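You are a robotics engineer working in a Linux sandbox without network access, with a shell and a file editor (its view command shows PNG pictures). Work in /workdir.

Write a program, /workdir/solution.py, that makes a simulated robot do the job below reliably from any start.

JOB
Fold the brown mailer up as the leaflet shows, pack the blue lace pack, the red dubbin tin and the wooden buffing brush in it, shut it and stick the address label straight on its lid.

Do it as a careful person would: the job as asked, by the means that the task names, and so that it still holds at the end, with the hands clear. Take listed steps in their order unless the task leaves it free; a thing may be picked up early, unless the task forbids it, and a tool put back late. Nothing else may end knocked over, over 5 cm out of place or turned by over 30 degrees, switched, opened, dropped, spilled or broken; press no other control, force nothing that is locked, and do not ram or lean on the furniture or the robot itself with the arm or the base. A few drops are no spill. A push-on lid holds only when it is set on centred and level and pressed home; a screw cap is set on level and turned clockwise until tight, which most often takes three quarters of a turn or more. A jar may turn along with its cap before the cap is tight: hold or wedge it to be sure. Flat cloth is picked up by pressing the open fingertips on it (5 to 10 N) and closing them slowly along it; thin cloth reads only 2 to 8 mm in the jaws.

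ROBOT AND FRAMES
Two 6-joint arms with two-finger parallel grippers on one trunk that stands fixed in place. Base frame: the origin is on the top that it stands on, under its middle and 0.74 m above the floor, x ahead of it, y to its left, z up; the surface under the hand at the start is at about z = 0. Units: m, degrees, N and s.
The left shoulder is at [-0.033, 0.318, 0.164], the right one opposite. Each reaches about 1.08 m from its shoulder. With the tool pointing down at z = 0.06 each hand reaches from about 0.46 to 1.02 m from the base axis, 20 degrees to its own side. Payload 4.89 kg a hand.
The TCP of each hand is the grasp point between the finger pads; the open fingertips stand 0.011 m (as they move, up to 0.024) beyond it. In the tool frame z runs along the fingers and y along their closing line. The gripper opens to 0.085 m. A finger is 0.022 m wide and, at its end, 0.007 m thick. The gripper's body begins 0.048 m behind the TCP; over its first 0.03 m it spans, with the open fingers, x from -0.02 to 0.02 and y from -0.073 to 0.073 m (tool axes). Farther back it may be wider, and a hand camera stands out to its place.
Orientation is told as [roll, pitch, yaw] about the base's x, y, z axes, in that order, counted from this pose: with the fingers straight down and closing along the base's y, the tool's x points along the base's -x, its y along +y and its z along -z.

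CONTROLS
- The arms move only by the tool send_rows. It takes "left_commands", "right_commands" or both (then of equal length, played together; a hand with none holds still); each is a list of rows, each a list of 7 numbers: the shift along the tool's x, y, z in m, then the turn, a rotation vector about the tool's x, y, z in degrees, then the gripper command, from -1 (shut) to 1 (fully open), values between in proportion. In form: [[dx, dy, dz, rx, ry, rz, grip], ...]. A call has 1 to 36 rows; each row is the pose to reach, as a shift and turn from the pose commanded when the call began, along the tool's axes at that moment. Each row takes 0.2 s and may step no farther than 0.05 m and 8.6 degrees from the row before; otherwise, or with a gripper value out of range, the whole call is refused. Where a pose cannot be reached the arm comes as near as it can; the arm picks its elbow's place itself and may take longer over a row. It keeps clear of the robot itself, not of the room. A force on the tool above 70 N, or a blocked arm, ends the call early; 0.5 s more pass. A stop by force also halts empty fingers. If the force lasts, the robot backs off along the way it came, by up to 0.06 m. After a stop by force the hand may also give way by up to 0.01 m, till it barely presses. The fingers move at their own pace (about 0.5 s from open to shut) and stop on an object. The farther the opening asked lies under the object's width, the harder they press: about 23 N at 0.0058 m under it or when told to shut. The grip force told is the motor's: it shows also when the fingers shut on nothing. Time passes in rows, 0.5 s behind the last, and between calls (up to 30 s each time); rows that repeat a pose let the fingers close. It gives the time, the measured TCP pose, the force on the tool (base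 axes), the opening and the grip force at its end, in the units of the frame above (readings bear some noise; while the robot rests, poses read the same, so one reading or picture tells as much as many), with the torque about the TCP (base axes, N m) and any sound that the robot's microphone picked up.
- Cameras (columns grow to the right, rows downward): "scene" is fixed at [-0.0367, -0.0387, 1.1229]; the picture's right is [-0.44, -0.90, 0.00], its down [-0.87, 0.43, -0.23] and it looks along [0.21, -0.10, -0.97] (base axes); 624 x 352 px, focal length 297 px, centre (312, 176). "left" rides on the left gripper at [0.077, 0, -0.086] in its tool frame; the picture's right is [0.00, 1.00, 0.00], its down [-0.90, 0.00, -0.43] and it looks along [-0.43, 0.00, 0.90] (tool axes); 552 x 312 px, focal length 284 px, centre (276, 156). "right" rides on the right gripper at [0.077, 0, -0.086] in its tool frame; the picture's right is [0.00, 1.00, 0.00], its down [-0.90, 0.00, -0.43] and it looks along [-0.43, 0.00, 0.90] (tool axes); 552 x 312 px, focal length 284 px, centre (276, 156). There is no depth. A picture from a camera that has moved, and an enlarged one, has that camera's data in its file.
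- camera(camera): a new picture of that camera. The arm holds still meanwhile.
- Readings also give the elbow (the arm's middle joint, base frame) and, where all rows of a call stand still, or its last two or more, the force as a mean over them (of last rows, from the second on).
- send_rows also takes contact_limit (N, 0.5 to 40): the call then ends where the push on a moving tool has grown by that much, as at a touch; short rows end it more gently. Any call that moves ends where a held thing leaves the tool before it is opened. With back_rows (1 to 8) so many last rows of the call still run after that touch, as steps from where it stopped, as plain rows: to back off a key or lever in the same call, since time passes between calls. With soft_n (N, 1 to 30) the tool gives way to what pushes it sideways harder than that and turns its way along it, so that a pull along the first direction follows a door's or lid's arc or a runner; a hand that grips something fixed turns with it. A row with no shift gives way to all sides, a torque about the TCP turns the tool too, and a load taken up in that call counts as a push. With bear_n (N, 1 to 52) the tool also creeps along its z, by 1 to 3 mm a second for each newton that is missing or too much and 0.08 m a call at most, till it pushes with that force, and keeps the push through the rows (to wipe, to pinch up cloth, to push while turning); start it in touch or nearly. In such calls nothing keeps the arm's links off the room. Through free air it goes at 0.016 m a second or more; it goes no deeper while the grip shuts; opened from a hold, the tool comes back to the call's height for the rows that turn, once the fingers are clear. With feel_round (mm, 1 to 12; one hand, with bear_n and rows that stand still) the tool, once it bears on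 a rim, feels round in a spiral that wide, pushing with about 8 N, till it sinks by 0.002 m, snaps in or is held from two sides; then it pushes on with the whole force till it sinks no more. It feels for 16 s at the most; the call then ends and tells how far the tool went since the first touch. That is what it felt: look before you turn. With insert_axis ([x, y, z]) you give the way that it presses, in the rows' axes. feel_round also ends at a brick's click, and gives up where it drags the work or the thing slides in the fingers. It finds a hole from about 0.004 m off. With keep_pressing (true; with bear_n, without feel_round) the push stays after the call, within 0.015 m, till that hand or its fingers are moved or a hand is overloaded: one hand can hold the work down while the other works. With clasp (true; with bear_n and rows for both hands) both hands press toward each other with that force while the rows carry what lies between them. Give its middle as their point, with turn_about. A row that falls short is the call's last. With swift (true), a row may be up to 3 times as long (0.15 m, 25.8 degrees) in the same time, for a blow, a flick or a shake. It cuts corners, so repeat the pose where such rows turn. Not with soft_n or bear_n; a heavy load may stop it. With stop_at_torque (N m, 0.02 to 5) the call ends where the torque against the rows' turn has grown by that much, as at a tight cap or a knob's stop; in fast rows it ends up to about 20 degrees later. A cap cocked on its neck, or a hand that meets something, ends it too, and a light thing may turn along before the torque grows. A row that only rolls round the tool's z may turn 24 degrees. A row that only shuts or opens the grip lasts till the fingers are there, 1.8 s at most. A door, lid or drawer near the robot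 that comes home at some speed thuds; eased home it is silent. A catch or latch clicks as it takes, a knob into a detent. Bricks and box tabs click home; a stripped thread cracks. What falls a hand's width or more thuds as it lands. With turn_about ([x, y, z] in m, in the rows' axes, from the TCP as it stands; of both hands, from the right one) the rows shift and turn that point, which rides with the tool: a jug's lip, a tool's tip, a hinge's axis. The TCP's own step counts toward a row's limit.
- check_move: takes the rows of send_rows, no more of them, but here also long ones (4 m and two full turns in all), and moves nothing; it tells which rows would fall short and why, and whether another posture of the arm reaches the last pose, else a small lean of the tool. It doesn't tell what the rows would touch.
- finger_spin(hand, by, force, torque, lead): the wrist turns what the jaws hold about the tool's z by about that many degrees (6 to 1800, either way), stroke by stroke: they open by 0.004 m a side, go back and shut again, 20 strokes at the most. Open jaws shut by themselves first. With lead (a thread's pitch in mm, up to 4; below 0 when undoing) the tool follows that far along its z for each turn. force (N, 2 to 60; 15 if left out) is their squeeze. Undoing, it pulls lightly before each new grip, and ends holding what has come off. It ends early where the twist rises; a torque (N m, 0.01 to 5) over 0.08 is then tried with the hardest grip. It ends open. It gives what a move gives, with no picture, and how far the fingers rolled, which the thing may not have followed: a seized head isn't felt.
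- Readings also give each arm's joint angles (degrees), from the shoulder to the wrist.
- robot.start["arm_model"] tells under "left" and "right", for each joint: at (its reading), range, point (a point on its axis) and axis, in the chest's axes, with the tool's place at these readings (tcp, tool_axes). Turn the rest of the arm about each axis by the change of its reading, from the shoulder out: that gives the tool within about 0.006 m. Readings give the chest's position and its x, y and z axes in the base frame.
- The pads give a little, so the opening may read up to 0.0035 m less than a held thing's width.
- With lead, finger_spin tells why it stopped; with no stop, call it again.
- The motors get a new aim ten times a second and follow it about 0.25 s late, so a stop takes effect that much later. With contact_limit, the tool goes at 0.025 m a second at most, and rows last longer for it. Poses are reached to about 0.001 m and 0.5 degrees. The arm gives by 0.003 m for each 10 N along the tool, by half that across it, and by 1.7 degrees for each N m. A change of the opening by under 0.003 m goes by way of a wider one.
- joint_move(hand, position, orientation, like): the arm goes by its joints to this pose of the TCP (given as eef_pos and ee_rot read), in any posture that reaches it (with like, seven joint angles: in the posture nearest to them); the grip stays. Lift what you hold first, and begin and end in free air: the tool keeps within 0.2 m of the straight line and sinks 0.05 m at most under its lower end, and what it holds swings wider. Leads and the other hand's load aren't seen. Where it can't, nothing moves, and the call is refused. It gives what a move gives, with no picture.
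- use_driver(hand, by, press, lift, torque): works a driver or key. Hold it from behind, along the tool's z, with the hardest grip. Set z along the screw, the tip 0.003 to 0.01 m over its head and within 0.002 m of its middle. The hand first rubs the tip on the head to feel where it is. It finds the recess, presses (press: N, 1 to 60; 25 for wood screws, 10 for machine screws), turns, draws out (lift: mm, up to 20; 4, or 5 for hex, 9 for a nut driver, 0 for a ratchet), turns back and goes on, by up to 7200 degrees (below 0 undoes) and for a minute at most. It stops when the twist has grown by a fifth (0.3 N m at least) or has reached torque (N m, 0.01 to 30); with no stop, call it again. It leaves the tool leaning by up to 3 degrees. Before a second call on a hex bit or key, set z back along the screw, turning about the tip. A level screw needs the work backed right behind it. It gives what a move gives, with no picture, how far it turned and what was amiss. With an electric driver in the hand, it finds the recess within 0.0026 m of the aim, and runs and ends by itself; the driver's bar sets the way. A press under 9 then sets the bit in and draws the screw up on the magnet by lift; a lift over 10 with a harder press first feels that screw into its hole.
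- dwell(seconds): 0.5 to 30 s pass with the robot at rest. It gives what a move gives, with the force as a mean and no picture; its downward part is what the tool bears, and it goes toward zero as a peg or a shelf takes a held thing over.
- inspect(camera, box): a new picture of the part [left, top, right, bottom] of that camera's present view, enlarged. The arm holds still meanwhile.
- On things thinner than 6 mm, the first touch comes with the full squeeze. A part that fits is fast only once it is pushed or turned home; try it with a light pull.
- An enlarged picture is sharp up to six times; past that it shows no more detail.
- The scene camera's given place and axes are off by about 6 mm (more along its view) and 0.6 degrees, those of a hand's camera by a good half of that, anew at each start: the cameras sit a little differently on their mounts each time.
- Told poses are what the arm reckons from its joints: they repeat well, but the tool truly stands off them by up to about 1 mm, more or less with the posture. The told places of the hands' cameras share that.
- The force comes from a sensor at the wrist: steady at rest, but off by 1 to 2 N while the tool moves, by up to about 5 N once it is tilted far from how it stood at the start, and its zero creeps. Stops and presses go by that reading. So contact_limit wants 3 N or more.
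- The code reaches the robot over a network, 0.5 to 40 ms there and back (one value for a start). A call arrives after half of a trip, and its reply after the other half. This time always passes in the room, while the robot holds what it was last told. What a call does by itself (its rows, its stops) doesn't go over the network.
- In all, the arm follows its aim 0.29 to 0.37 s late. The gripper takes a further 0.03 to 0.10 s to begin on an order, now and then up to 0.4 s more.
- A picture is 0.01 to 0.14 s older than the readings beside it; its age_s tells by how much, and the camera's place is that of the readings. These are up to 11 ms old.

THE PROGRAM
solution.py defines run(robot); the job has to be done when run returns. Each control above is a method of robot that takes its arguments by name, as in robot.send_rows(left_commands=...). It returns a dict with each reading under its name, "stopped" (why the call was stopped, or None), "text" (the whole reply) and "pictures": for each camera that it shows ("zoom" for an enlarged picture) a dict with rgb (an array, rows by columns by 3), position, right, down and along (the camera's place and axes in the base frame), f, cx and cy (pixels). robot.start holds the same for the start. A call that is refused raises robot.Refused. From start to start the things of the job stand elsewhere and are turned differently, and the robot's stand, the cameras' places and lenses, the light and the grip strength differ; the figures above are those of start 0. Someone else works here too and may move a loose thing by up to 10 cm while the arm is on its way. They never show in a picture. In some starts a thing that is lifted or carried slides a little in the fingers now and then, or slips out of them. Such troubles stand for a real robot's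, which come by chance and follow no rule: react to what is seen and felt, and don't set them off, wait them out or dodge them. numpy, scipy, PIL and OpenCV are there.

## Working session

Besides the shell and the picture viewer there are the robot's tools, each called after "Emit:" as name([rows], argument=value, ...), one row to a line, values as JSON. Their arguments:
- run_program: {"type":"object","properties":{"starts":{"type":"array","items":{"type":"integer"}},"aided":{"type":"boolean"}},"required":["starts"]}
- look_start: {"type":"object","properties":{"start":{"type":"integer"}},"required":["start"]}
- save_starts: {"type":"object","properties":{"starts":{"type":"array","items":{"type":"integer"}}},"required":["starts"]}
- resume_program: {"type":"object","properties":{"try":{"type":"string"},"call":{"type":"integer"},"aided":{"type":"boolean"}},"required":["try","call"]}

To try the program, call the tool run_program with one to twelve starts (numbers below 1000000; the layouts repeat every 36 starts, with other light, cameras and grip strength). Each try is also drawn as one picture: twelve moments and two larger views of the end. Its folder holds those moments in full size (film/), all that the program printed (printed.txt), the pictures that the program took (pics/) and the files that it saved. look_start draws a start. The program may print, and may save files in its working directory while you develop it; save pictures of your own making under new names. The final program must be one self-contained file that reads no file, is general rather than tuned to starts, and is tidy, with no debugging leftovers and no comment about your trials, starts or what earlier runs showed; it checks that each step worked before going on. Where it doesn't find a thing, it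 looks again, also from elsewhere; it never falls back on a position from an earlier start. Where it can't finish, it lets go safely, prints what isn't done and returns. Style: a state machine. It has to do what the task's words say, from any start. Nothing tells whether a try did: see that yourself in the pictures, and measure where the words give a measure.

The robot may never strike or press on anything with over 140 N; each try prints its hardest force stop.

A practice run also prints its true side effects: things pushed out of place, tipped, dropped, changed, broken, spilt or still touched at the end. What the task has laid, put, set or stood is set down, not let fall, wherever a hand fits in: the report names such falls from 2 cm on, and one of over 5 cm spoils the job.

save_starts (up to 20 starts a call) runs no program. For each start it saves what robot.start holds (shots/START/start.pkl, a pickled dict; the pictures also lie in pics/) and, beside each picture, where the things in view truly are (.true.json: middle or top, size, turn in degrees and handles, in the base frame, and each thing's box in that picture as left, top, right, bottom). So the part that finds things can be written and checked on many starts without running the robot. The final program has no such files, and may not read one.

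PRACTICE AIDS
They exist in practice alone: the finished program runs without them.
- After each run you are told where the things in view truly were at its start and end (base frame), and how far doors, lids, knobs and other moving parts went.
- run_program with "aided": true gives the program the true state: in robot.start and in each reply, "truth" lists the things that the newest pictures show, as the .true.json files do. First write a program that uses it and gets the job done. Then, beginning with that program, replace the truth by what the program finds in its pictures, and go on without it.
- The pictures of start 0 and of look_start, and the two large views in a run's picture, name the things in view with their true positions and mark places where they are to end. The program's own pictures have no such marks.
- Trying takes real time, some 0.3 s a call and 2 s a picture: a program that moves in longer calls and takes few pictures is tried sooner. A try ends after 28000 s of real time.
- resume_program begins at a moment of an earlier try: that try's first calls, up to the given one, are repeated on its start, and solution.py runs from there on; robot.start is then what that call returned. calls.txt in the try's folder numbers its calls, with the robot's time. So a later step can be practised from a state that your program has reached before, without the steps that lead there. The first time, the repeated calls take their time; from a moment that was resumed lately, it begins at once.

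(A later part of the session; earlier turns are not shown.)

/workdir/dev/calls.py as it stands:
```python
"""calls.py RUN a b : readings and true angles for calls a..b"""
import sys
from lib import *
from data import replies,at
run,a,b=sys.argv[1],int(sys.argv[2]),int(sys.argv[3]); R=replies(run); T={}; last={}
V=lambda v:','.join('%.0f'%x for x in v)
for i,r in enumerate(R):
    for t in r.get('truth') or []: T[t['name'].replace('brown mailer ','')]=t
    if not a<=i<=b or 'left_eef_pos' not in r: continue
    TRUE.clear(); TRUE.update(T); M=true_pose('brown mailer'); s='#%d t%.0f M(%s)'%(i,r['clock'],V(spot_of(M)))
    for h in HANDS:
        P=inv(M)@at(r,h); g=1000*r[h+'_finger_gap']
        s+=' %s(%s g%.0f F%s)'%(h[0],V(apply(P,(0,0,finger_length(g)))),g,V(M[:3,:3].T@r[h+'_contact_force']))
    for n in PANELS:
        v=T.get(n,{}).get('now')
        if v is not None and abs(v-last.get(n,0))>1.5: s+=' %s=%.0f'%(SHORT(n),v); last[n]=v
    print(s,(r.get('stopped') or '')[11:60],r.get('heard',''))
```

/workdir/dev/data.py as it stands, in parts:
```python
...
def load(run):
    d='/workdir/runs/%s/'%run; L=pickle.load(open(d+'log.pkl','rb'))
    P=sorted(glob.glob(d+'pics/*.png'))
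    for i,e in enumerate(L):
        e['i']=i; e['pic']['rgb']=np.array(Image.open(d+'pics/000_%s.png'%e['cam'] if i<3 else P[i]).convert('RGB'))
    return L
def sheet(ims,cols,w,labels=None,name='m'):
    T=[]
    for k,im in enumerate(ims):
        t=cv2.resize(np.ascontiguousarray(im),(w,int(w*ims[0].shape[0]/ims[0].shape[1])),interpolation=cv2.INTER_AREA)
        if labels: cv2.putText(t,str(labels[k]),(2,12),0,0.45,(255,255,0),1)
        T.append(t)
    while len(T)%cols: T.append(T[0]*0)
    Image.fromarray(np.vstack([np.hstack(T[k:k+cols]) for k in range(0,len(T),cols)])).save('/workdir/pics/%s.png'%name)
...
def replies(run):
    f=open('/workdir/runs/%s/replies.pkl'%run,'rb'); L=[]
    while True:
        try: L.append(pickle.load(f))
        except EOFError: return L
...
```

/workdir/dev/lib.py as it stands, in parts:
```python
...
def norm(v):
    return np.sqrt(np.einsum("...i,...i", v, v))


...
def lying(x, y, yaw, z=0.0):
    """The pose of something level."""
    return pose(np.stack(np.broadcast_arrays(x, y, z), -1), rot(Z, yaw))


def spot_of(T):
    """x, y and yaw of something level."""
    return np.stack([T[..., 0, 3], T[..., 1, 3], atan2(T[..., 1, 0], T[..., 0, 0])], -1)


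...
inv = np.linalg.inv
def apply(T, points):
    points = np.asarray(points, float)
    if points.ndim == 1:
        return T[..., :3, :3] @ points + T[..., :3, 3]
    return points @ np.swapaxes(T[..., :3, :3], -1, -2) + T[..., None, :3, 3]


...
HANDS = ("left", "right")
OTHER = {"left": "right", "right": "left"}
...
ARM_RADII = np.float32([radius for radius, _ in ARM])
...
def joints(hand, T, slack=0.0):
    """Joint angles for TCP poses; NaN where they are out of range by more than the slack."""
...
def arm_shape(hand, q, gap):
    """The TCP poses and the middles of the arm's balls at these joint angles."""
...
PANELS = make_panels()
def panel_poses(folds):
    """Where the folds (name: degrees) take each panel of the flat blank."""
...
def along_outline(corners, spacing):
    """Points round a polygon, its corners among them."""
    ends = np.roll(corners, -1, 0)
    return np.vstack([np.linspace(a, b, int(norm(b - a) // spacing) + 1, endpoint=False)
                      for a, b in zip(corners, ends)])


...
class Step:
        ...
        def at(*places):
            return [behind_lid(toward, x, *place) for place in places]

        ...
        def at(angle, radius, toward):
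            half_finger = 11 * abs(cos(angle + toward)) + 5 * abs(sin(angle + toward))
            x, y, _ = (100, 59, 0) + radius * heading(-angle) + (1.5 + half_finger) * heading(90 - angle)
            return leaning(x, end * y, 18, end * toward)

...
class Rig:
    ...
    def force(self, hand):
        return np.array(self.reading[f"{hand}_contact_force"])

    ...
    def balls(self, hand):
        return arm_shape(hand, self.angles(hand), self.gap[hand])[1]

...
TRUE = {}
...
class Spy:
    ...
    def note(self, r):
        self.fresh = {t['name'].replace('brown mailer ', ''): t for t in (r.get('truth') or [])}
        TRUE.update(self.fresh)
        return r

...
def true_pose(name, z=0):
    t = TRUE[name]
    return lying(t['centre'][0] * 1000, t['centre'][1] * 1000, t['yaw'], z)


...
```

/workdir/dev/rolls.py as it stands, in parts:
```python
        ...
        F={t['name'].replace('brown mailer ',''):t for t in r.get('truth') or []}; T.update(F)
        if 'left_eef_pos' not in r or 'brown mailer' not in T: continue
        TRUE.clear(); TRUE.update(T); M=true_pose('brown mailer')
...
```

```bash
cd /workdir/dev; python calls.py 083_start114 68 112 | cut -c1-220; ls ../runs/083_start114/pics | sed -n 22,45p | tr '\n' ' '; sed -n 1,30p data.py
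```

```text
#68 t170 M(204,-245,131) l(-47,-137,98 g50 F0,-0,-0) r(62,34,53 g0 F-0,-0,-1) fw=86 rfe=-12 lfe=-12  
#72 t175 M(204,-245,131) l(249,-436,332 g50 F-0,0,-0) r(62,33,53 g0 F-0,-1,-1)  
#73 t178 M(204,-245,131) l(249,-436,332 g50 F-0,0,-0) r(66,-67,100 g60 F-0,0,-0)  
#75 t180 M(204,-245,131) l(249,-436,332 g50 F-0,0,-0) r(66,-57,53 g60 F0,0,0)  
#76 t182 M(203,-246,132) l(241,-442,332 g50 F-0,0,-0) r(65,-60,48 g3 F0,-0,-0) fw=90  
#77 t186 M(343,-245,72) l(459,121,332 g50 F-0,-0,-0) r(65,-60,48 g3 F-0,1,-0)  
#78 t187 M(343,-245,72) l(459,121,332 g50 F-0,-0,-0) r(65,-60,54 g60 F0,1,-0) fw=86  
#79 t188 M(343,-245,72) l(459,121,332 g50 F-0,-0,-0) r(64,-68,100 g60 F0,-0,-0)  
#82 t192 M(343,-245,72) l(459,121,332 g50 F-0,-0,0) r(-49,346,40 g0 F1,-1,-0)  
#83 t199 M(343,-245,72) l(67,-91,180 g60 F1,0,-0) r(-49,346,40 g0 F1,-1,-0)  
#84 t200 M(343,-245,72) l(-47,-67,99 g60 F1,-1,0) r(-49,346,40 g0 F1,-1,0)  
#87 t202 M(343,-245,72) l(-45,-59,44 g60 F0,0,0) r(-49,346,40 g0 F1,-1,-0)  
#88 t204 M(342,-245,72) l(-44,-60,38 g3 F0,0,0) r(-48,345,40 g0 F1,-1,0) fw=90  
#92 t206 M(341,-240,72) l(-36,-60,82 g3 F-1,1,-0) r(-53,342,40 g0 F1,-1,0) fw=88  
#93 t208 M(342,-240,72) l(-36,-59,81 g3 F-1,-0,-0) r(-53,313,15 g0 F1,0,-1)  
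#94 t210 M(341,-244,72) l(-44,-59,39 g3 F0,-1,-0) r(-49,314,15 g0 F1,0,-1) fw=94 bw=2 l=2  
#95 t212 M(341,-244,72) l(-44,-59,44 g60 F0,0,0) r(-49,313,15 g0 F1,-1,-1) fw=86  
#96 t213 M(341,-244,72) l(-44,-68,101 g60 F0,0,-1) r(-49,313,15 g0 F1,-1,-0)  
#97 t216 M(341,-244,72) l(41,-4,105 g85 F0,1,-0) r(-49,313,15 g0 F1,-0,-0)  
#98 t219 M(341,-244,72) l(41,-4,13 g85 F0,1,0) r(-49,313,15 g0 F1,-1,-1)  
#99 t220 M(341,-244,72) l(40,-4,6 g86 F4,6,16) r(-49,313,15 g0 F1,-0,-0) bw=5 l=4  
#100 t221 M(342,-244,72) l(40,-3,5 g86 F5,8,23) r(-50,314,15 g0 F1,-0,-1)  
#101 t226 M(367,-248,88) l(40,8,4 g88 F3,-1,17) r(-26,69,225 g0 F-2,9,1) bw=77 l=22 tf=-6 llw=-4  
#102 t228 M(368,-248,88) l(40,9,4 g88 F3,-1,17) r(-26,70,225 g0 F-1,9,2)  
#103 t231 M(368,-248,88) l(40,9,4 g88 F4,-3,18) r(52,366,125 g0 F0,-0,-0) bw=34 l=8 tf=1  
#104 t232 M(365,-246,88) l(39,9,17 g85 F1,1,0) r(50,363,125 g0 F0,-1,-1) fw=85 bw=29 row 3 (left hand): the held thing left the tool;  
#105 t234 M(364,-246,88) l(40,8,106 g85 F0,0,-1) r(50,362,125 g0 F0,-0,-1)  
#109 t236 M(364,-246,88) l(19,87,254 g85 F-1,-1,-0) r(50,362,125 g0 F0,-1,-1)  
#111 t240 M(364,-246,88) l(53,99,255 g85 F-0,-1,-0) r(50,362,125 g0 F0,-1,-1)  
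023_right.png 025_right.json 025_right.png 029_right.json 029_right.png 030_scene.json 030_scene.png 033_left.json 033_left.png 035_left.json 035_left.png 038_left.json 038_left.png 042_right.json 042_right.png 044_right.json 044_right.png 047_right.json 047_right.png 048_scene.json 048_scene.png 049_left.json 049_left.png 053_left.json import pickle,glob,numpy as np,cv2
from PIL import Image
def load(run):
    d='/workdir/runs/%s/'%run; L=pickle.load(open(d+'log.pkl','rb'))
    P=sorted(glob.glob(d+'pics/*.png'))
    for i,e in enumerate(L):
        e['i']=i; e['pic']['rgb']=np.array(Image.open(d+'pics/000_%s.png'%e['cam'] if i<3 else P[i]).convert('RGB'))
    return L
def sheet(ims,cols,w,labels=None,name='m'):
    T=[]
    for k,im in enumerate(ims):
        t=cv2.resize(np.ascontiguousarray(im),(w,int(w*ims[0].shape[0]/ims[0].shape[1])),interpolation=cv2.INTER_AREA)
        if labels: cv2.putText(t,str(labels[k]),(2,12),0,0.45,(255,255,0),1)
        T.append(t)
    while len(T)%cols: T.append(T[0]*0)
    Image.fromarray(np.vstack([np.hstack(T[k:k+cols]) for k in range(0,len(T),cols)])).save('/workdir/pics/%s.png'%name)
RUNS=['071_start%d'%n for n in (1,2,5,9,20,29,4,10,19,23,27,28)]
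def replies(run):
    f=open('/workdir/runs/%s/replies.pkl'%run,'rb'); L=[]
    while True:
        try: L.append(pickle.load(f))
        except EOFError: return L
def at(r,h):
    from lib import Rotation,DOWN,pose
    return pose(1000*np.array(r[h+'_eef_pos']),Rotation.from_euler('xyz',r[h+'_ee_rot'],degrees=True).as_matrix()@DOWN)
```

```bash
cd /workdir/dev; python - <<'E'
from data import *
L=load('083_start114')
S=[e for e in L if 80<=e['call']<=135]
print([(e['call'],e['cam']) for e in S])
S=[e for e in S if e['call'] in (81,86,87,90,91,107,108,109,111,113)]+[e for e in L if 124<=e['call']<=134 and e['cam']=='scene']
sheet([e['pic']['rgb'] for e in S[:12]],3,520,['%d %s'%(e['call'],e['cam']) for e in S])
E
```

```text
[(80, 'scene'), (81, 'right'), (85, 'left'), (86, 'right'), (89, 'left'), (90, 'right'), (106, 'scene'), (107, 'left'), (108, 'right'), (110, 'left'), (112, 'left'), (113, 'scene'), (114, 'right'), (117, 'left'), (118, 'right'), (124, 'scene'), (125, 'left'), (126, 'right'), (130, 'left'), (131, 'right'), (132, 'scene'), (134, 'left')]
```

View /workdir/pics/m.png

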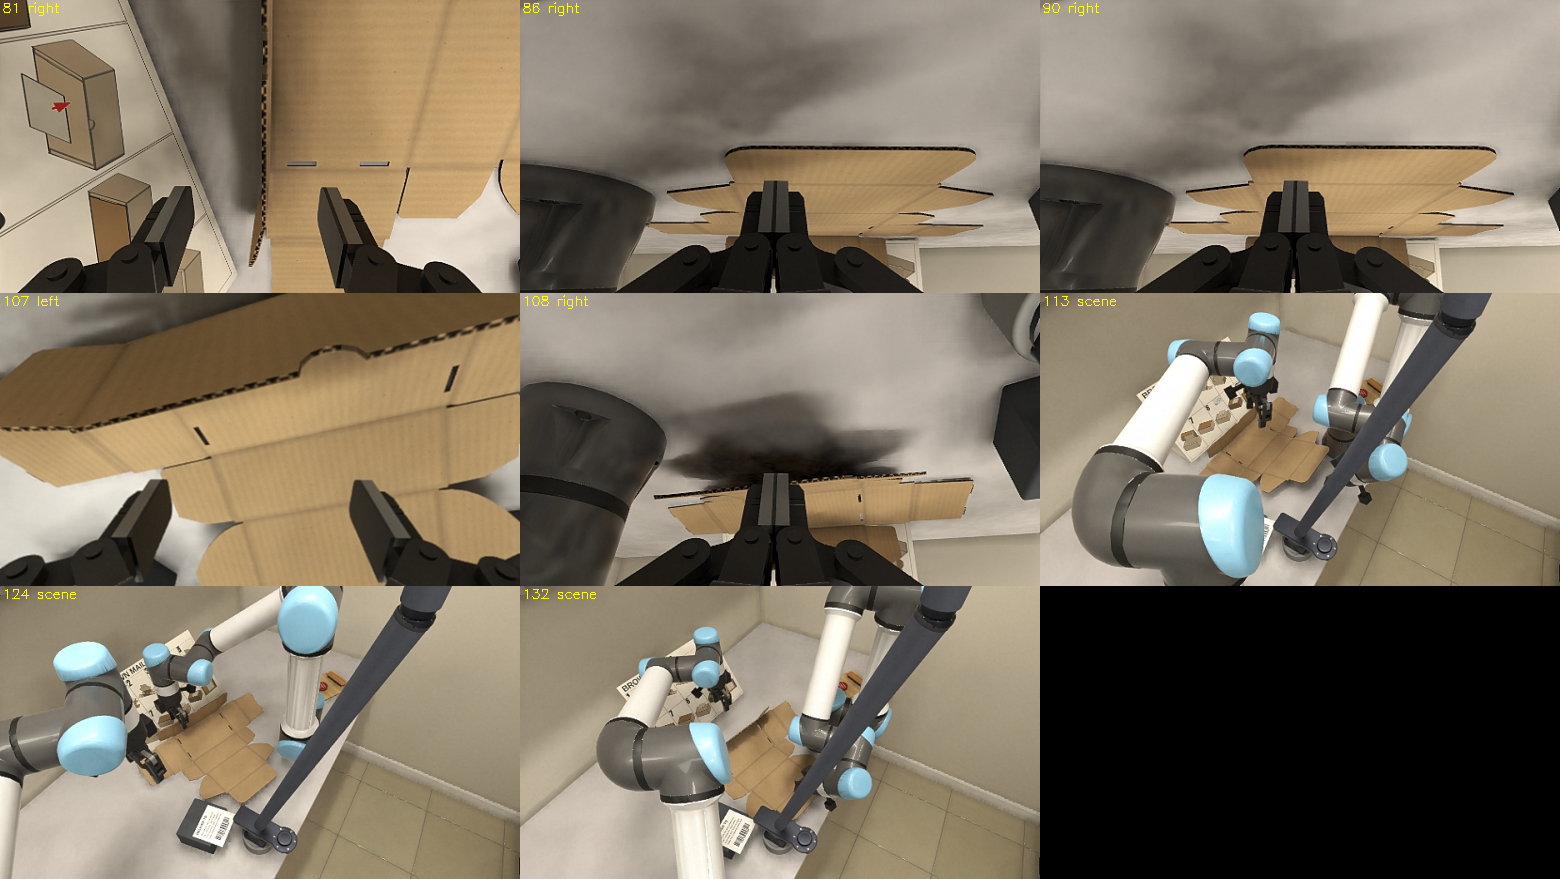

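```bash
cd /workdir/dev; cat ../src/b_mailer.py | sed -n 60,119p; cat > st.py <<'E'
"""state(run, call): the pickled job state"""
import pickle, lib
class Here(pickle.Unpickler):
    def find_class(s, m, n): return getattr(lib,n) if hasattr(lib,n) and not m.startswith(('numpy', 'builtins')) else super().find_class(m, n)
def state(run, call): return Here(open('/workdir/runs/%s/s%d.pkl'%(run,call),'rb')).load()
E
python - <<'E'
from lib import *
from st import state
np.set_printoptions(precision=0, suppress=True, linewidth=200)
S=state('083_start114',105); room=S['room']; way=S['job']['way']
M=lying(342,-244,72)
for (T,g),a in zip(way.legs['rest']+way.legs['lift'],(5,15,30,45,60,75,88,100)):
    q=joints('right',M@T,10); balls=arm_shape('right',q,g)[1]
    out=[]
    for n,P in panel_poses({'front wall':86,'back wall':a}).items():
        pts=apply(M@P,along_outline(PANELS[n][2],8))
        d=norm(pts[:,None]-balls[None,:28])-ARM_RADII[:28]
        if d.min()<45: out.append((n,int(d.min()),int(d.min(0).argmin())))
    print(a,q,out)
E
```

```text
def along_outline(corners, spacing):
    """Points round a polygon, its corners among them."""
    ends = np.roll(corners, -1, 0)
    return np.vstack([np.linspace(a, b, int(norm(b - a) // spacing) + 1, endpoint=False)
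                      for a, b in zip(corners, ends)])


def mailer_rim(folds):
    points = np.vstack([apply(T, along_outline(PANELS[name][2], 30)) for name, T in panel_poses(folds).items()])
    return points[np.unique(np.round(points / 12), axis=0, return_index=True)[1]]


class Box:
    """A block between two corners of its own frame."""

    def __init__(self, frame, low, high):
        low, high = np.array(low, float), np.array(high, float)
        self.frame, self.half = frame @ pose((low + high) / 2), np.float32((high - low) / 2)
        self.inward = np.float32(inv(self.frame))

    def moved(self, frame):
        return Box(frame @ self.frame, -self.half, self.half)

    def corners(self):
        return apply(self.frame, np.array(list(itertools.product((-1, 1), repeat=3))) * self.half)


def mailer_boxes(frame, shapes):
    """Blocks for the panels under each of these folds, with the sway of an open lid."""
    boxes = {}
    for folds in shapes:
        for sway in (-5, 3, 11) if "back wall" in folds and "lid" not in folds else (0,):
            for name, T in panel_poses({**folds, "back wall": folds.get("back wall", 0) + sway}).items():
                outline = PANELS[name][2]
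                boxes[name, T.tobytes()] = Box(frame @ T, outline.min(0) - 1.5 * Z, outline.max(0) + 1.5 * Z)
    return list(boxes.values())


def standing_boxes(shapes):
    return [box for box in mailer_boxes(np.eye(4), shapes) if box.corners()[:, 2].max() > 30]


def box_distance(boxes, points):
    """How far each point is from the nearest block."""
    columns = np.ascontiguousarray(points.reshape(-1, 3).T, np.float32)
    least = np.full(columns.shape[1], np.inf, np.float32)
    for box in boxes:
        local = box.inward[:3, :3] @ columns
        local += box.inward[:3, 3:]
        np.abs(local, out=local)
        local -= box.half[:, None]
        np.maximum(local, 0, out=local)
        local *= local
        np.minimum(least, local.sum(0), out=least)
    return np.sqrt(least).reshape(points.shape[:-1])


def box_gap(boxes, balls, radii):
    """The least distance between blocks and a set of balls."""
    return (box_distance(boxes, balls) - radii).min(-1)
5 [101.   0. 147. 127.  57. 125.] [('left lid wing', 32, 0)]
15 [ 97. -11. 146. 119.  59. 119.] [('left lid wing', 28, 0)]
30 [ 88. -27. 144. 109.  61. 108.] [('left lid wing', 34, 1)]
45 [ 73. -39. 142. 102.  65.  91.] [('left lid wing', 36, 1)]
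60 [ 52. -47. 139.  99.  71.  69.] []
75 [ 30. -49. 136.  97.  79.  47.] []
88 [ 18. -47. 135. 101.  81.  35.] []
100 [ 11. -42. 135. 106.  83.  28.] []
```

```bash
cd /workdir/dev; cat > lifts.py <<'E'
import sys,re,glob
from lib import *
from data import replies,at
np.set_printoptions(precision=1, suppress=True, linewidth=200)
for run in sys.argv[1:]:
    tr=open('/workdir/runs/%s/trace.txt'%run).read()
    m=re.search(r'#(\d+) t\d+ lift_lid (\w)[^!]*?\n(?:   .*\n)*#(\d+)',tr)
    if not m: continue
    a,h,b=int(m[1]),{'l':'left','r':'right'}[m[2]],int(m[3]); R=replies(run); T={}; rows=[]
    for i,r in enumerate(R[:b]):
        for t in r.get('truth') or []: T[t['name'].replace('brown mailer ','')]=t
        if i<a or 'left_eef_pos' not in r: continue
        TRUE.clear(); TRUE.update(T); M=true_pose('brown mailer'); o=OTHER[h]
        rows.append((spot_of(M),M[:3,:3].T@r[o+'_contact_force'],M[:3,:3].T@r[o+'_wrist_torque'],M[:3,:3].T@r[h+'_contact_force'],T['back wall']['now'],T['lid']['now'],(inv(M)@at(r,o))[:3,3],(inv(M)@at(r,h))[:3,3]))
    k=next(k for k,x in enumerate(rows) if x[4]>50); A,B=rows[k-1],rows[k]
    print(run[9:],h[0],'d',B[0]-A[0],'hold x%.0f'%A[6][0],A[1],A[2],'->',B[1],B[2],'work x%.0f'%A[7][0],B[3],'bw %.0f l %.0f'%B[4:6])
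E
python lifts.py $(cd ../runs; ls -d 083_* 081_* | grep -v 126)
```

```text
Traceback (most recent call last):
  File "/workdir/dev/lifts.py", line 15, in <module>
    k=next(k for k,x in enumerate(rows) if x[4]>50); A,B=rows[k-1],rows[k]
StopIteration
```

```bash
cd /workdir/dev; sed -i 's/k=next(k for k,x in enumerate(rows) if x\[4\]>50)/k=next(k for k,x in enumerate(rows) if k>5 and x[7][2]>170)/' lifts.py; python lifts.py $(cd ../runs; ls -d 083_* 081_* | grep -v 126)
```

```text
1 r d [0. 0. 0.] hold x-34 [-2.6 -1.1 21. ] [-0.2  0.2  0. ] -> [-2.7 -1.  22.3] [-0.1  0.2  0. ] work x115 [-0.9  0.6  0.1] bw 0 l -0
2 l d [0. 1. 0.] hold x-40 [-0.4 -5.2 23.8] [-0.3 -0.2  0. ] -> [ 1.4 -6.  24.1] [-0.2 -0.2  0. ] work x52 [ 0.3  1.3 -0.7] bw 93 l 10
22 l d [0. 0. 0.] hold x-37 [-0.9 -3.4 20.4] [-0.2 -0.  -0. ] -> [-0.7 -3.3 20.8] [-0.2  0.  -0. ] work x46 [-0.2  1.4 -0.5] bw 92 l 10
3 l d [0. 0. 0.] hold x-40 [ 0.4 -6.3 24.4] [-0.3  0.1 -0. ] -> [ 0.3 -5.8 24.1] [-0.3  0.   0. ] work x50 [-0.4  0.9 -1.3] bw 93 l 10
4 r d [ 9. -3.  6.] hold x40 [ 6.4  6.3 22.8] [-0.1  0.   0.1] -> [ 1.8  2.  17.6] [-0.2  0.   0.5] work x-53 [-2.6 11.6  1.7] bw 92 l 9
8 l d [0. 0. 0.] hold x-39 [ 3.  -3.7 20.3] [-0.2 -0.1  0. ] -> [ 2.4 -3.4 20.4] [-0.2 -0.1 -0. ] work x47 [ 0.5  1.5 -0.4] bw 93 l 10
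9 l d [0. 0. 0.] hold x-40 [ 2.7 -5.4 21.1] [-0.1 -0.1  0. ] -> [ 2.3 -5.2 21.1] [-0.1 -0.1  0. ] work x53 [ 0.5  1.3 -2.1] bw 93 l 10
108 r d [0. 0. 0.] hold x-39 [-3.4 -5.5 26. ] [-0.3 -0.1  0. ] -> [-2.5 -5.1 25.9] [-0.3  0.   0. ] work x51 [-1.   0.4  0.1] bw 93 l 10
110 l d [0. 0. 0.] hold x-39 [-0.1 -2.  23.8] [-0.3  0.1  0. ] -> [-0.3 -1.9 23.9] [-0.2  0.  -0. ] work x51 [-0.3  0.6  0.2] bw 94 l 10
113 r d [0. 0. 0.] hold x41 [-1.3 -3.2 23.1] [-0.2  0.1  0. ] -> [-1.3 -3.2 22.7] [-0.2  0.1  0. ] work x-52 [-0.8  1.1  1.1] bw 93 l 10
114 r d [25. -4. 16.] hold x40 [ 4.6  8.4 22.9] [-0.3 -0.1  0. ] -> [ 2.7 -0.7 16.7] [-0.3 -0.1  0.2] work x-50 [-1.6  9.2  0.7] bw 77 l 22
115 l d [0. 0. 0.] hold x-41 [ 0.2 -6.7 25.5] [-0.2 -0.2 -0. ] -> [-0.1 -5.8 24.9] [-0.2 -0.3 -0.1] work x46 [1.4 0.3 0.7] bw 93 l 10
119 r d [0. 0. 0.] hold x40 [-1.4 -2.8 24.2] [-0.3  0.1  0. ] -> [-2.4 -3.  24. ] [-0.2  0.   0. ] work x-52 [0.3 0.8 0.4] bw 93 l 10
127 r d [11. -2.  8.] hold x39 [ 0.4  5.7 22.6] [-0.2 -0.3  0. ] -> [ 0.4  0.9 17.2] [-0.3 -0.3  0.2] work x-55 [-1.6 10.4  1.6] bw 90 l 10
129 l d [0. 0. 0.] hold x-39 [ 0.1 -2.4 22.1] [-0.1  0.1  0. ] -> [-0.2 -2.2 21.8] [-0.1  0.1  0. ] work x51 [ 0.1  0.6 -0.6] bw 93 l 10
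143 r d [0. 0. 0.] hold x39 [ 4.1 -1.8 21.8] [-0.2 -0.2  0. ] -> [ 3.2 -1.6 21.9] [-0.2 -0.2 -0. ] work x-51 [ 0.3  0.9 -0.2] bw 93 l 10
```

```bash
cd /workdir/dev; python - <<'E'
from lib import *
from st import state
from data import replies,at
np.set_printoptions(precision=0, suppress=True, linewidth=200)
R=replies('083_start114'); M=lying(342,-244,72)
for k in (100,101):
  for h in HANDS:
    T=at(R[k],h); q=joints(h,T,10); balls=arm_shape(h,q,85*(h=='left'))[1]
    print(k,h,q,R[k][h+'_joint angles'],R[k][h+'_wrist_torque'],R[k][h+'_contact_force']); 
    if k==101: print(apply(inv(M),balls[16:34]).T)
E
grep -n "^10[0-3] " ../runs/083_start114/calls.txt; ls ../runs/083_start114/film
```

```text
100 left [  51.   42.   80.  112.   96. -147.] [51.1, 42.5, 0.0, 79.6, 112.3, 83.6, -147.0] [0.0, -0.28, 0.04] [-6.6, 7.0, 22.9]
100 right [101.   0. 147. 127.  57. 125.] [100.9, 0.3, 0.0, 147.1, 126.7, 123.0, 125.1] [-0.1, 0.08, -0.08] [0.6, 0.7, -0.8]
101 left [  51.   43.   79.  113.   96. -147.] [51.0, 42.7, 0.0, 79.5, 112.6, 83.9, -146.7] [0.1, -0.3, 0.24] [0.8, 2.7, 16.7]
[[ 277.  252.  227.  217.  178.  136.   98.   70.   40.   40.   40.   40.   40.   40.   40.   41.   41.   40.]
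 [  76.   37.   -2.  -54.  -28.   -1.   33.  -11.  -60.  -55.  -49.  -43.  -36.  -29.  -23. -106.  -84.   14.]
 [ 356.  327.  298.  268.  268.  268.  269.  260.  270.  244.  215.  185.  151.  117.   84.   90.  111.  113.]]
101 right [ 11. -43. 135. 105.  83.  28.] [10.9, -42.6, 0.0, 135.0, 105.3, 97.1, 27.8] [-0.06, 0.12, -0.04] [-9.3, -1.3, 0.7]
[[-279. -252. -225. -215. -174. -131.  -91.  -66.  -40.  -40.  -40.  -40.  -40.  -40.  -40.  -40.  -40.  -40.]
 [ 272.  224.  176.  116.  139.  163.  194.  149.  107.  100.   93.   85.   76.   67.   59.  143.  122.   24.]
 [ 468.  465.  463.  461.  461.  461.  459.  471.  502.  476.  447.  418.  384.  350.  318.  319.  341.  349.]]
100:100 221.1 s send_rows
101:101 225.5 s send_rows
102:102 228.0 s dwell
103:103 231.4 s send_rows
00_0s.png
01_30s.png
02_56s.png
03_89s.png
04_140s.png
05_180s.png
06_226s.png
07_284s.png
08_366s.png
09_423s.png
10_470s.png
11_539s.png
```

```bash
cd /workdir; sed -n 250,423p src/c_strokes.py; cat dev/ed.py
```

```text
    stroke = Stroke(come=[leaning(200, -120, 55, -10)], sweep=ear(-1) + ear(1), leave=[leaning(215, 0, 70)])
    return [Step("ears", folds, [stroke.on_side(s)], {END: {f"{side} {name}": 90 for name in SIDE_PANELS[:2]}},
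                 hold=(front_pinches(side_holds(s)), None))]


def side_steps(folds, side):
    """One hand holds the front wall upright and tips the mailer. The other stands the back wall
    up by its wing, gets under the side flap, raises it, rolls the inner wall over with one
    finger, and goes down astride both walls to squeeze them together near the floor."""
    def raising(angle, radius, lean):
        return key(under_panel((103.3, -10, 1.5), X, angle, radius, 8), 270, lean, 0)

    def astride(z, gap, outer=106.0):
        return key((outer - gap / 2, -6, z), 270, gap=gap)

    def rolling(angle, outer):
        x, z = 96.6 - 48 * sin(angle) + 1.5 * cos(angle), 78.5 + 48 * cos(angle) + 1.5 * sin(angle)
        return astride(z, outer - x, outer)

    s, second = SIDES[side], f"{OTHER[side]} inner wall" in folds
    stroke = Stroke(
        bears=(90, 0, 0),
        come=[leaning(215, 0, 70)],
        stand=[leaning(*place) for place in ((205, 135, 120), (143, 135, 136), (143, 60, 140), (200, 55, 135))
               if not second],
        beside=[leaning(295, -10, 70), leaning(288, -10, 10)],
        under=[leaning(243, -10, 10), raising(14, 140, 45)],
        lift=[raising(a, 143 - a / 5, 55 - a / 2) for a in (28, 42, 56, 70, 84, 96)],
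        roll=[rolling(25, 105), rolling(50, 112), rolling(75, 112), rolling(95, 109)]
        + [rolling(a, 106) for a in (115, 135, 150, 160)] + [astride(14, gap) for gap in (25, 21, 17, 13)],
        leave=[key((100, -6, z), 270, gap=35) for z in (14, 110)])
    changes = {("lift", k): {f"{side} outer wall": a} for k, a in ((0, 20), (2, 56), (5, 90))}
    changes[END] = {f"{side} {name}": 90 for name in SIDE_PANELS}
    roll, foot, heel = (9, 95, 105) if second else (7, 200, 185)
    tip = front_pinches(side_holds(s), roll * s, [(-foot * s, 0, 0)], heel)
    return [Step("side", folds, [stroke.on_side(s)], changes, hold=(tip, None))]


def wing_steps(folds, side):
    """One finger sweeps a wing round, and the other backs the lid for the last of the way."""
    def fingers(x, front, back):
        return key((x, (front + back) / 2, 143), 180, 65, 0, back - front)

    def at(angle, back):
        x, y, _ = (92.3, 59, 0) + 45 * heading(-angle) + 1.5 * heading(90 - angle)
        return fingers(x + 4.6, y - 7 * (angle < 90), back)

    stroke = Stroke(
        come=[fingers(195, 95, 125)],
        fold=[fingers(142, 90, 120), at(0, 95), at(30, 85), at(60, 80), at(90, 78), at(115, 74), at(135, 68),
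              at(158, 60.5)],
        leave=[at(120, 78), at(85, 80), fingers(135, 15, 80)])
    s = SIDES[side]
    hold = front_pinches([(-30 * s, 0), (-55 * s, 0), (-45 * s, -20 * s)])
    return [Step("wing", folds, [stroke.on_side(s)], {END: {f"{side} lid wing": 90}}, hold=(hold, None))]


def shutting_steps(folds):
    """The hand creases the tuck flap in a pinch. Astride the lid's corner, one finger then
    guides the flap in behind the front wall while the other brings the lid down."""
    def stroke(x):
        def point(lid, tuck, beyond, off):
            """The point that far beyond the flap's crease, and off the card's outer side."""
            poses = panel_poses({"back wall": 90, "lid": lid, "tuck flap": tuck})
            return apply(poses["tuck flap" if beyond > 0 else "lid"], (x, 250.5 + beyond, -off))

        def pinch(lid, tuck, beyond=32.0, gap=0.0):
            return key(point(lid, tuck, beyond, -1.5), 180, lid + tuck, 270, gap)

        def front_at(tip, lean, gap):
            return key(tip + rot(X, lean) @ Y * gap / 2, 180, lean, 270, gap)

        def astride(lid, tuck, beyond=47.0):
            front = point(lid, tuck, beyond, 0)
            span = point(lid, tuck, -55, 0) - front
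            return front_at(front, atan2(span[2], span[1]), norm(span))

        def closing(lid, lean, off=0.0):
            return front_at(point(lid, 0, -55, off) - rot(X, lean) @ Y * 80, lean, 80)

        return Stroke(
            abs(x),
            come=[pinch(-2, 0, 100, 60)],
            take=[(pinch(-3, 0)[0], 60.0)],
            crease=[pinch(-3, a) for a in (0, 16, 32, 48, 64)],
            ease=[pinch(-3, a) for a in (48, 33)],
            over=[pinch(-3, 33, 85, 30), front_at(point(0, 33, 80, 30), 0, 60), front_at(point(0, 33, 57, 20), -10, 75)],
            guide=[front_at(point(lid, tuck, beyond, off), lean, 75) for lid, tuck, beyond, off, lean in
                   ((2, 36, 56, 5, -10), (8, 58, 54, 2, -10), (14, 78, 53, 0, -10), (26, 90, 51, 0, -5))]
            + [astride(*angles) for angles in 
               ((39, 97), (45, 110), (49, 118), (58, 118), (69, 117, 39))],
            close=[closing(80, 16), closing(90, 12, -3)],
            leave=[closing(90, 12, 55)])

    work = [way for x in (0, -40) for way in stroke(x).either_way()]
    return [Step("shut", folds, [way.on_side(s) for way in work], {END: {"lid": 90, "tuck flap": 90}},
                 hold=([rim_press().on_side(s)], None)) for s in (1, -1)]


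def rim_press():
    """Fingertips pressed on the top of a side wall, clear of the lid's way."""
    over, near, on = (key((x, -5, z), 0, 24, 0, gap=70) for x, z in ((135, 125), (106.5, 88), (106.5, 77.5)))
    return Stroke(0, (90, 0, 0), come=[over, near], on=[on], leave=[near, over])


def goods_grip(name):
    return tool((0, 0, 7), 270, 12, 270, GOODS[name][0])


def goods_picks(name):
    """One of the goods taken across its width, in its own frame. Taken a little askew, it turns into line."""
    grip, wide = goods_grip(name), GOODS[name][0] + 26
    stroke = Stroke(come=[(shifted(grip, 70 * Z), wide), (grip, wide)], leave=[(shifted(grip, 55 * Z), 0.0)])
    if name == "dubbin tin":
        return [stroke.changed(lying(0, 0, turn)) for turn in range(0, 360, 30)]
    return [stroke.changed(lying(0, 0, turn + askew), cost=8 * abs(askew)) for turn in (0, 180) for askew in (0, -12, 12)]


def goods_placing(name):
    """The hand is too wide to stand upright beside a side wall, so there it leans to the middle."""
    width, (x, y) = GOODS[name][0], PACKED_AT[name]
    s = np.sign(x) * (abs(x) > 30)
    down = pose((x, y, CARD + 0.5)) @ hinge((-s * width / 2, 0, 0), Y, -22 * s) @ goods_grip(name)
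    over, low = (shifted(down, (-inward * s, -min(y, 5), up)) for inward, up in ((14, 105), (8, 14)))
    return Stroke(bears=(x, y, 0), come=[(over, 0.0), (low, 0.0)], down=[(down, 0.0)],
                  leave=[(T, width + 7) for T in (down, shifted(down, (-5 * s, 0, 18)), over)])


def label_pinch(aside, camera, bend, rolls=(0, 0, 0), up=0.0):
    """A pinch on the label's free right corner, in the label's frame, with that corner
    bent up and each third of the label's width rolled up."""
    toward = 270 + aside
    T = hinge((0, -LABEL[1] / 6, 0), X, -bend) @ tool((38, -31 - abs(aside) / 12, 0), toward + camera, 90, toward)
    for x, roll in zip(LABEL[0] * np.array([1, -1, -3]) / 6, -np.diff(rolls, append=0)):
        T = hinge((x, 0, 0), Y, -roll) @ T
    return shifted(T, up * Z), 0.0


def label_peel(aside, camera, bend):
    """The label holds fast when pulled flat, so it is peeled off the feeder from one side."""
    pinch, out = label_pinch(aside, camera, bend)[0], heading(270 + aside)
    return Stroke(
        3 * abs(aside) + 2 * bend,
        come=[(shifted(pinch, shift), 40.0) for shift in (45 * out + 15 * Z, 28 * out, 0 * out)],
        peel=[label_pinch(aside, camera, bend + 3, rolls) for rolls in ((18, 0, 0), (18, 20, 0), (18, 30, 30))],
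        leave=[label_pinch(aside, camera, bend + 3, (10, 30, 30), 85)])


def label_lay(aside, camera):
    """The label is let down flat but for its pinched corner; then the finger is peeled off the glue."""
    steep = 50 + abs(aside) / 4
    laid, opening = label_pinch(aside, camera, steep)[0], np.array([0, sin(steep), cos(steep)])
    return Stroke(
        come=[label_pinch(aside, camera, 35, up=100)],
        lay=[label_pinch(aside, camera, 35, up=12), (laid, 0.0)],
        free=[(shifted(laid, opening * gap / 2), gap) for gap in (0.0, 24.0)],
        leave=[(shifted(laid, shift), 24.0) for shift in (12 * opening - (0, 20, -2), (0, -18, 50))])


def label_holds(side, place):
    """Fingertips pressed on the label's side away from its pinched corner."""
    return [stroke.on_side(side).changed(place) for lean, toward in ((0, 0), (20, 90), (20, 180))
            for stroke in presses(-28, 14, toward, 0, 50, lean, toward, 0.0)]


def smoothing_steps(folds):
    """The fingertips dab the label down all over."""
    x, y, z = LABEL_AT
    dabs = [(0, 0), (0, 31), (0, -31), (60, 0), (60, 33), (60, -33)]
    stroke = Stroke(bears=(x, y, 0), come=[key((x, y, z + 50), 90)],
                    dabs=[key((x, y + dy, z), 90, gap=gap) for gap, dy in dabs],
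                    leave=[key((x, y, z + 50), 90, gap=60)])
    crosswise = stroke.changed(hinge(LABEL_AT, Z, 90))
    return [Step("smooth", folds, stroke.either_way() + crosswise.either_way(), {END: {"smoothing": True}})]
def sub(f,a,b):
    f='/workdir/'+f; s=open(f).read(); assert s.count(a)>=1,(f,a); open(f,'w').write(s.replace(a,b))
def swap(f,start,end,new):
    f='/workdir/'+f; s=open(f).read(); i=s.index(start); j=s.index(end,i+1) if end else len(s); open(f,'w').write(s[:i]+new+s[j:])
```

```bash
cd /workdir; grep -n "class MailerFigure" -A48 src/f_sight.py; cat dev/fake.py dev/why_route.py
```

```text
157:class MailerFigure(Figure):
158-    """The mailer with its creases at these angles. Its state is its spot and the angles
159-    of the creases that are off the table and not locked by the folds made so far."""
160-
161-    def __init__(self, angles, folds):
162-        self.angles, self.loose, poses = angles, {}, panel_poses(angles)
163-        locked = [f"{side} {name}" for side in SIDES if f"{side} inner wall" in folds for name in SIDE_PANELS]
164-        for name, (parent, _, _) in PANELS.items():
165-            if (name in angles or parent in self.loose) and name not in locked:
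166-                self.loose[name] = 14 if name in angles and name != "lid" else 10
167-        if "lid" in folds:
168-            self.loose = {"front wall": 4, "back wall": 2, "lid": 6}
169-        marks = [apply(T, 0.85 * along_outline(PANELS[name][2], 45) + 0.15 * PANELS[name][2].mean(0))
170-                 for name, T in poses.items()]
171-        around = dots(range(-300, 301, 25), range(-175, 351, 25), 0)
172-        off = box_distance(mailer_boxes(np.eye(4), [angles]), around)
173-        super().__init__("brown", [outline for _, _, outline in PANELS.values()], np.vstack(marks),
174-                         around[(off > 14) & (off < 40)])
175-        self.skins = [(1,) if T[2, 2] == 1 else (1, -1) for T in poses.values()]
176-
177-    def angles_at(self, state):
178-        return {**self.angles, **dict(zip(self.loose, state[3:]))}
179-
180-    def faces(self, state):
181-        frame, poses = lying(*state[:3]), panel_poses(self.angles_at(state))
182-        return [apply(frame @ T, outline + skin * CARD / 2 * Z)
183-                for T, outline, skins in zip(poses.values(), self.outlines, self.skins) for skin in skins]
184-
185-
186-def slab_figure(colour, outline, low, high, border=8.0, period=180.0):
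187-    faces = slab(outline, low, high)[:1 if low == high else None]
188-    rim = along_outline(faces[0], 2 * border)
189-    inside, outside = (rim * (*(1 + s * border / np.max(outline, 0)), 1) for s in (-0.8, 1.5))
190-    return Figure(colour, faces, inside, outside, period)
191-
192-
193-@functools.cache
194-def goods_figure(name, level):
195-    width, length, height = GOODS[name]
196-    if name == "dubbin tin":
197-        return slab_figure("red", [width / 2 * heading(a)[:2] for a in range(0, 360, 12)], level, level + height, period=1)
198-    colour, bare = ("blue", 0) if name == "lace pack" else ("orange", 8)
199-    return slab_figure(colour, oblong(width, length), level + bare, level + height)
200-
201-
202-FIGURES = {
203-    "mailer": MailerFigure({}, {}),
204-    "leaflet": Figure("brown", [apply(LEAFLET_FACE @ pose(151.5 * Y), slab(oblong(420, 303), 0, 0)[0])],
205-                      apply(LEAFLET_FACE, dots(range(-162, 163, 81), (65, 195), 0)),
"""Kinematic stand-in.  fake.py [-v] layouts : -v renders pictures and uses the real Eyes."""
import sys,pickle,time,traceback
import lib
from lib import *
from layouts import layout
def world_of(n):
    T,(table,walls)=layout(n); TRUE.clear(); TRUE.update(T); w=Room(); w.table,w.walls=table,walls; fill_room(w); return w
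class Fake:
    Refused=ValueError
    def __init__(s,n): s.start=pickle.load(open('/workdir/shots/%d/start.pkl'%n,'rb')); s.t=0; s.w=world_of(n); s.pics=0; s.mount=None
    def check_move(s,**k): return {}
    def draw(s,p,T):
        s.pics+=1; w=s.w; im=np.zeros(p['rgb'].shape,np.uint8); im[:]=(150,145,125); I=inv(T)
        def poly(P,c):
            L=apply(I,along_outline(np.array(P,float),8)); L=L[L[:,2]>12]
            if len(L)>2: cv2.fillPoly(im,[np.int32(16*(p['f']*L[:,:2]/L[:,2:]+(p['cx']-.5,p['cy']-.5)))],c,shift=4)
        (x0,y0),(x1,y1)=w.table; poly([(x0,y0,0),(x1,y0,0),(x1,y1,0),(x0,y1,0)],(190,190,190))
        S=lambda n:spot_of(w.frames[n]); A=[]
        for f in FIGURES['board'].faces(S('board')): poly(f,(180,155,112))
        lf=w.frames['leaflet']@LEAFLET_FACE
        A.append([(FIGURES['leaflet'].faces(S('leaflet'))[0],(215,213,202))]+[(apply(lf@pose((x,y,0)),slab(oblong(55,50),0,0)[0]),(170,140,105)) for x in range(-162,163,81) for y in (65,195)])
        A.append([(f,(80,83,88)) for f in FEEDER_BODY.faces(S('feeder'))]+[(FIGURES['feeder'].faces(S('feeder'))[0],(235,236,238))]*('label' not in w.folds))
        M=[(f,(182,157,120)) for f in (lambda g:g.faces([*spot_of(w.mailer),*[w.folds.get(k,0) for k in g.loose]]))(MailerFigure(w.folds,w.folds))]
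        for n,c in zip(GOODS,((40,70,140),(140,50,48),(180,135,88))):
            F=[(f,c) for f in goods_figure(n,w.frames[n][2,3]).faces(S(n))]
            if n not in w.folds: A.append(F)
            elif 'lid' not in w.folds: M+=F
        if 'label' in w.folds: M.append((STUCK_LABEL.faces(spot_of(w.mailer@pose(LABEL_AT)))[0],(235,236,238)))
        for k,G in sorted(enumerate([M]+A),key=lambda a:-1e9 if a[0]==0 and not w.folds else -norm(a[1][0][0].mean(0)-T[:3,3])):
            for f,c in G: poly(f,c)
        return dict(p,rgb=im,position=T[:3,3]/1000,right=T[:3,0],down=T[:3,1],along=T[:3,2])
    def camera(s,camera): return dict(pictures={camera:s.draw(s.start['pictures'][camera],s.eyes.carrier(camera)@s.eyes.mounts[camera])})
class FRig(Rig):
    def at(s,h): return s.aim[h] if hasattr(s,'aim') else Rig.at(s,h)
    def send(s,rows,**o):
        s.robot.t+=0.5+0.2*max(map(len,rows.values())); s.reading=dict(s.reading)
        for h,k in rows.items():
            if k: s.aim[h],s.gap[h]=k[-1]
    def opening(s,h): return max(s.gap[h],34) if hasattr(s,'gap') else 85
    def travel(s,*a,**k): s.last=a; Rig.travel(s,*a,**k)
    def dwell(s,t): s.robot.t+=t
    heard=property(lambda s:'click',lambda s,v:0)
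    def press(s,h,on,f): s.move({h:[on]})
class FEyes:
    def __init__(s,rig,room): s.room,s.w=room,rig.robot.w
    def survey(s): s.room.table,s.room.walls=s.w.table,s.w.walls; fill_room(s.room)
    find_mailer=check_mailer=find_thing=look_at=check_feeder=lambda *a,**k:0
    sees_ears_in=sees_packed=lambda *a:True
    find_stuck_label=lambda s:(0,0,0)
    def measure_folds(s,r): s.room.angles.update(r)
VISION='-v' in sys.argv
lib.Rig=FRig
if not VISION: lib.Eyes=FEyes
def one(n):
    R=Fake(n); w=R.w
    if VISION: R.start['pictures']={c:R.draw(p,camera_pose(p)) for c,p in R.start['pictures'].items()}
    j=Job(R); R.eyes=j.eyes; out='%d:'%n; t0=time.process_time(); state=j.survey
    while state and state!=j.finish:
        name=state.__name__; haul=j.haul
        if name=='drag': out+=' %s%s%s'%(j.haul[0][0],'@' if 'push' in j.haul[1].legs else '_' if 'on' in j.haul[1].legs else '>',str(spot_of(j.haul[2][-1]).round().astype(int).tolist()).replace(' ','')[1:-1])
        if state in j.steps.values(): out+=' %s%s%.0f'%(name[:2].upper(),j.way.hand[0],rate_step(j.room,[j.way.step],j.room.mailer[None],0)[0][0])
        if name=='verify':
            w.folds.update(j.way.step.result)
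            for g in set(GOODS)&set(j.way.step.result): w.frames[g]=w.mailer@pose((*PACKED_AT[g],CARD))
        if name not in ('plan','verify'): out+='?'*bool(j.itinerary and j.itinerary[0][0] is None)+'*'*int((6-j.room.tight)/4)
        try: state=state()
        except Exception as e:
            out+=' FAIL %s %s'%(e,'/'.join('%s'%f.name for f in traceback.extract_tb(e.__traceback__)[1:6]))
            if not isinstance(e,Trouble): out+=traceback.format_exc()[-600:]
            pickle.dump((j.room,j.rig.aim,j.rig.gap,getattr(j.rig,'last',None),j.rig.loads),open('/tmp/fail%d.pkl'%n,'wb')); break
        if name=='drag': w.mailer=haul[2][-1]
        if name=='survey' and VISION: out+=' survey t%.0f p%d c%.0f %s %s'%(R.t,R.pics,time.process_time()-t0,(j.room.table-w.table).ravel(),[k for k in j.room.blocks if 'clut' in k])
    return out+' sim %.0f cpu %.0f'%(R.t,time.process_time()-t0)+(' pics %d'%R.pics)*VISION
if __name__=='__main__':
    from multiprocessing import Pool
    for o in Pool(2).imap(one,[int(a) for a in sys.argv[1:] if a[0]!='-'] or range(36)): print(o,flush=True)
import sys,pickle
from lib import *
def parts(room,hand,q,gap,other,boxes):
    T,b=arm_shape(hand,q,gap); m,r=b[MOVING],ARM_RADII[MOVING]
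    return dict(own=own_gap(b),arms=arms_gap(b,other),mast=box_gap(MAST,m,r),mail=box_gap(boxes,m,r),walls=(inside(room.walls,m)-r).min(),ceil=(CEILING-m[:,2]-r).min(),table=(m[:,2]-r).min(),**{n:box_gap([x],m,r) for n,x in room.blocks.items()})
for n in sys.argv[1:]*(__name__=="__main__"):
  room,aim,gap,last,loads=pickle.load(open('/tmp/fail%s.pkl'%n,'rb'))
  for hand,keys in last[0].items():
    goal,g=keys[0]
    o=OTHER[hand]; other=arm_shape(o,joints(o,aim[o]),gap[o])[1]; boxes=mailer_boxes(room.mailer,[room.folds])
    print(n,hand,'other',joints(o,aim[o]).round(),aim[o][:3,3].round())
    for T in (aim[hand],goal):
        q=joints(hand,T); print('  ',q.round(),T[:3,3].round(),{k:int(v) for k,v in parts(room,hand,q,max(g,gap[hand]),other,boxes).items() if v<40})
```

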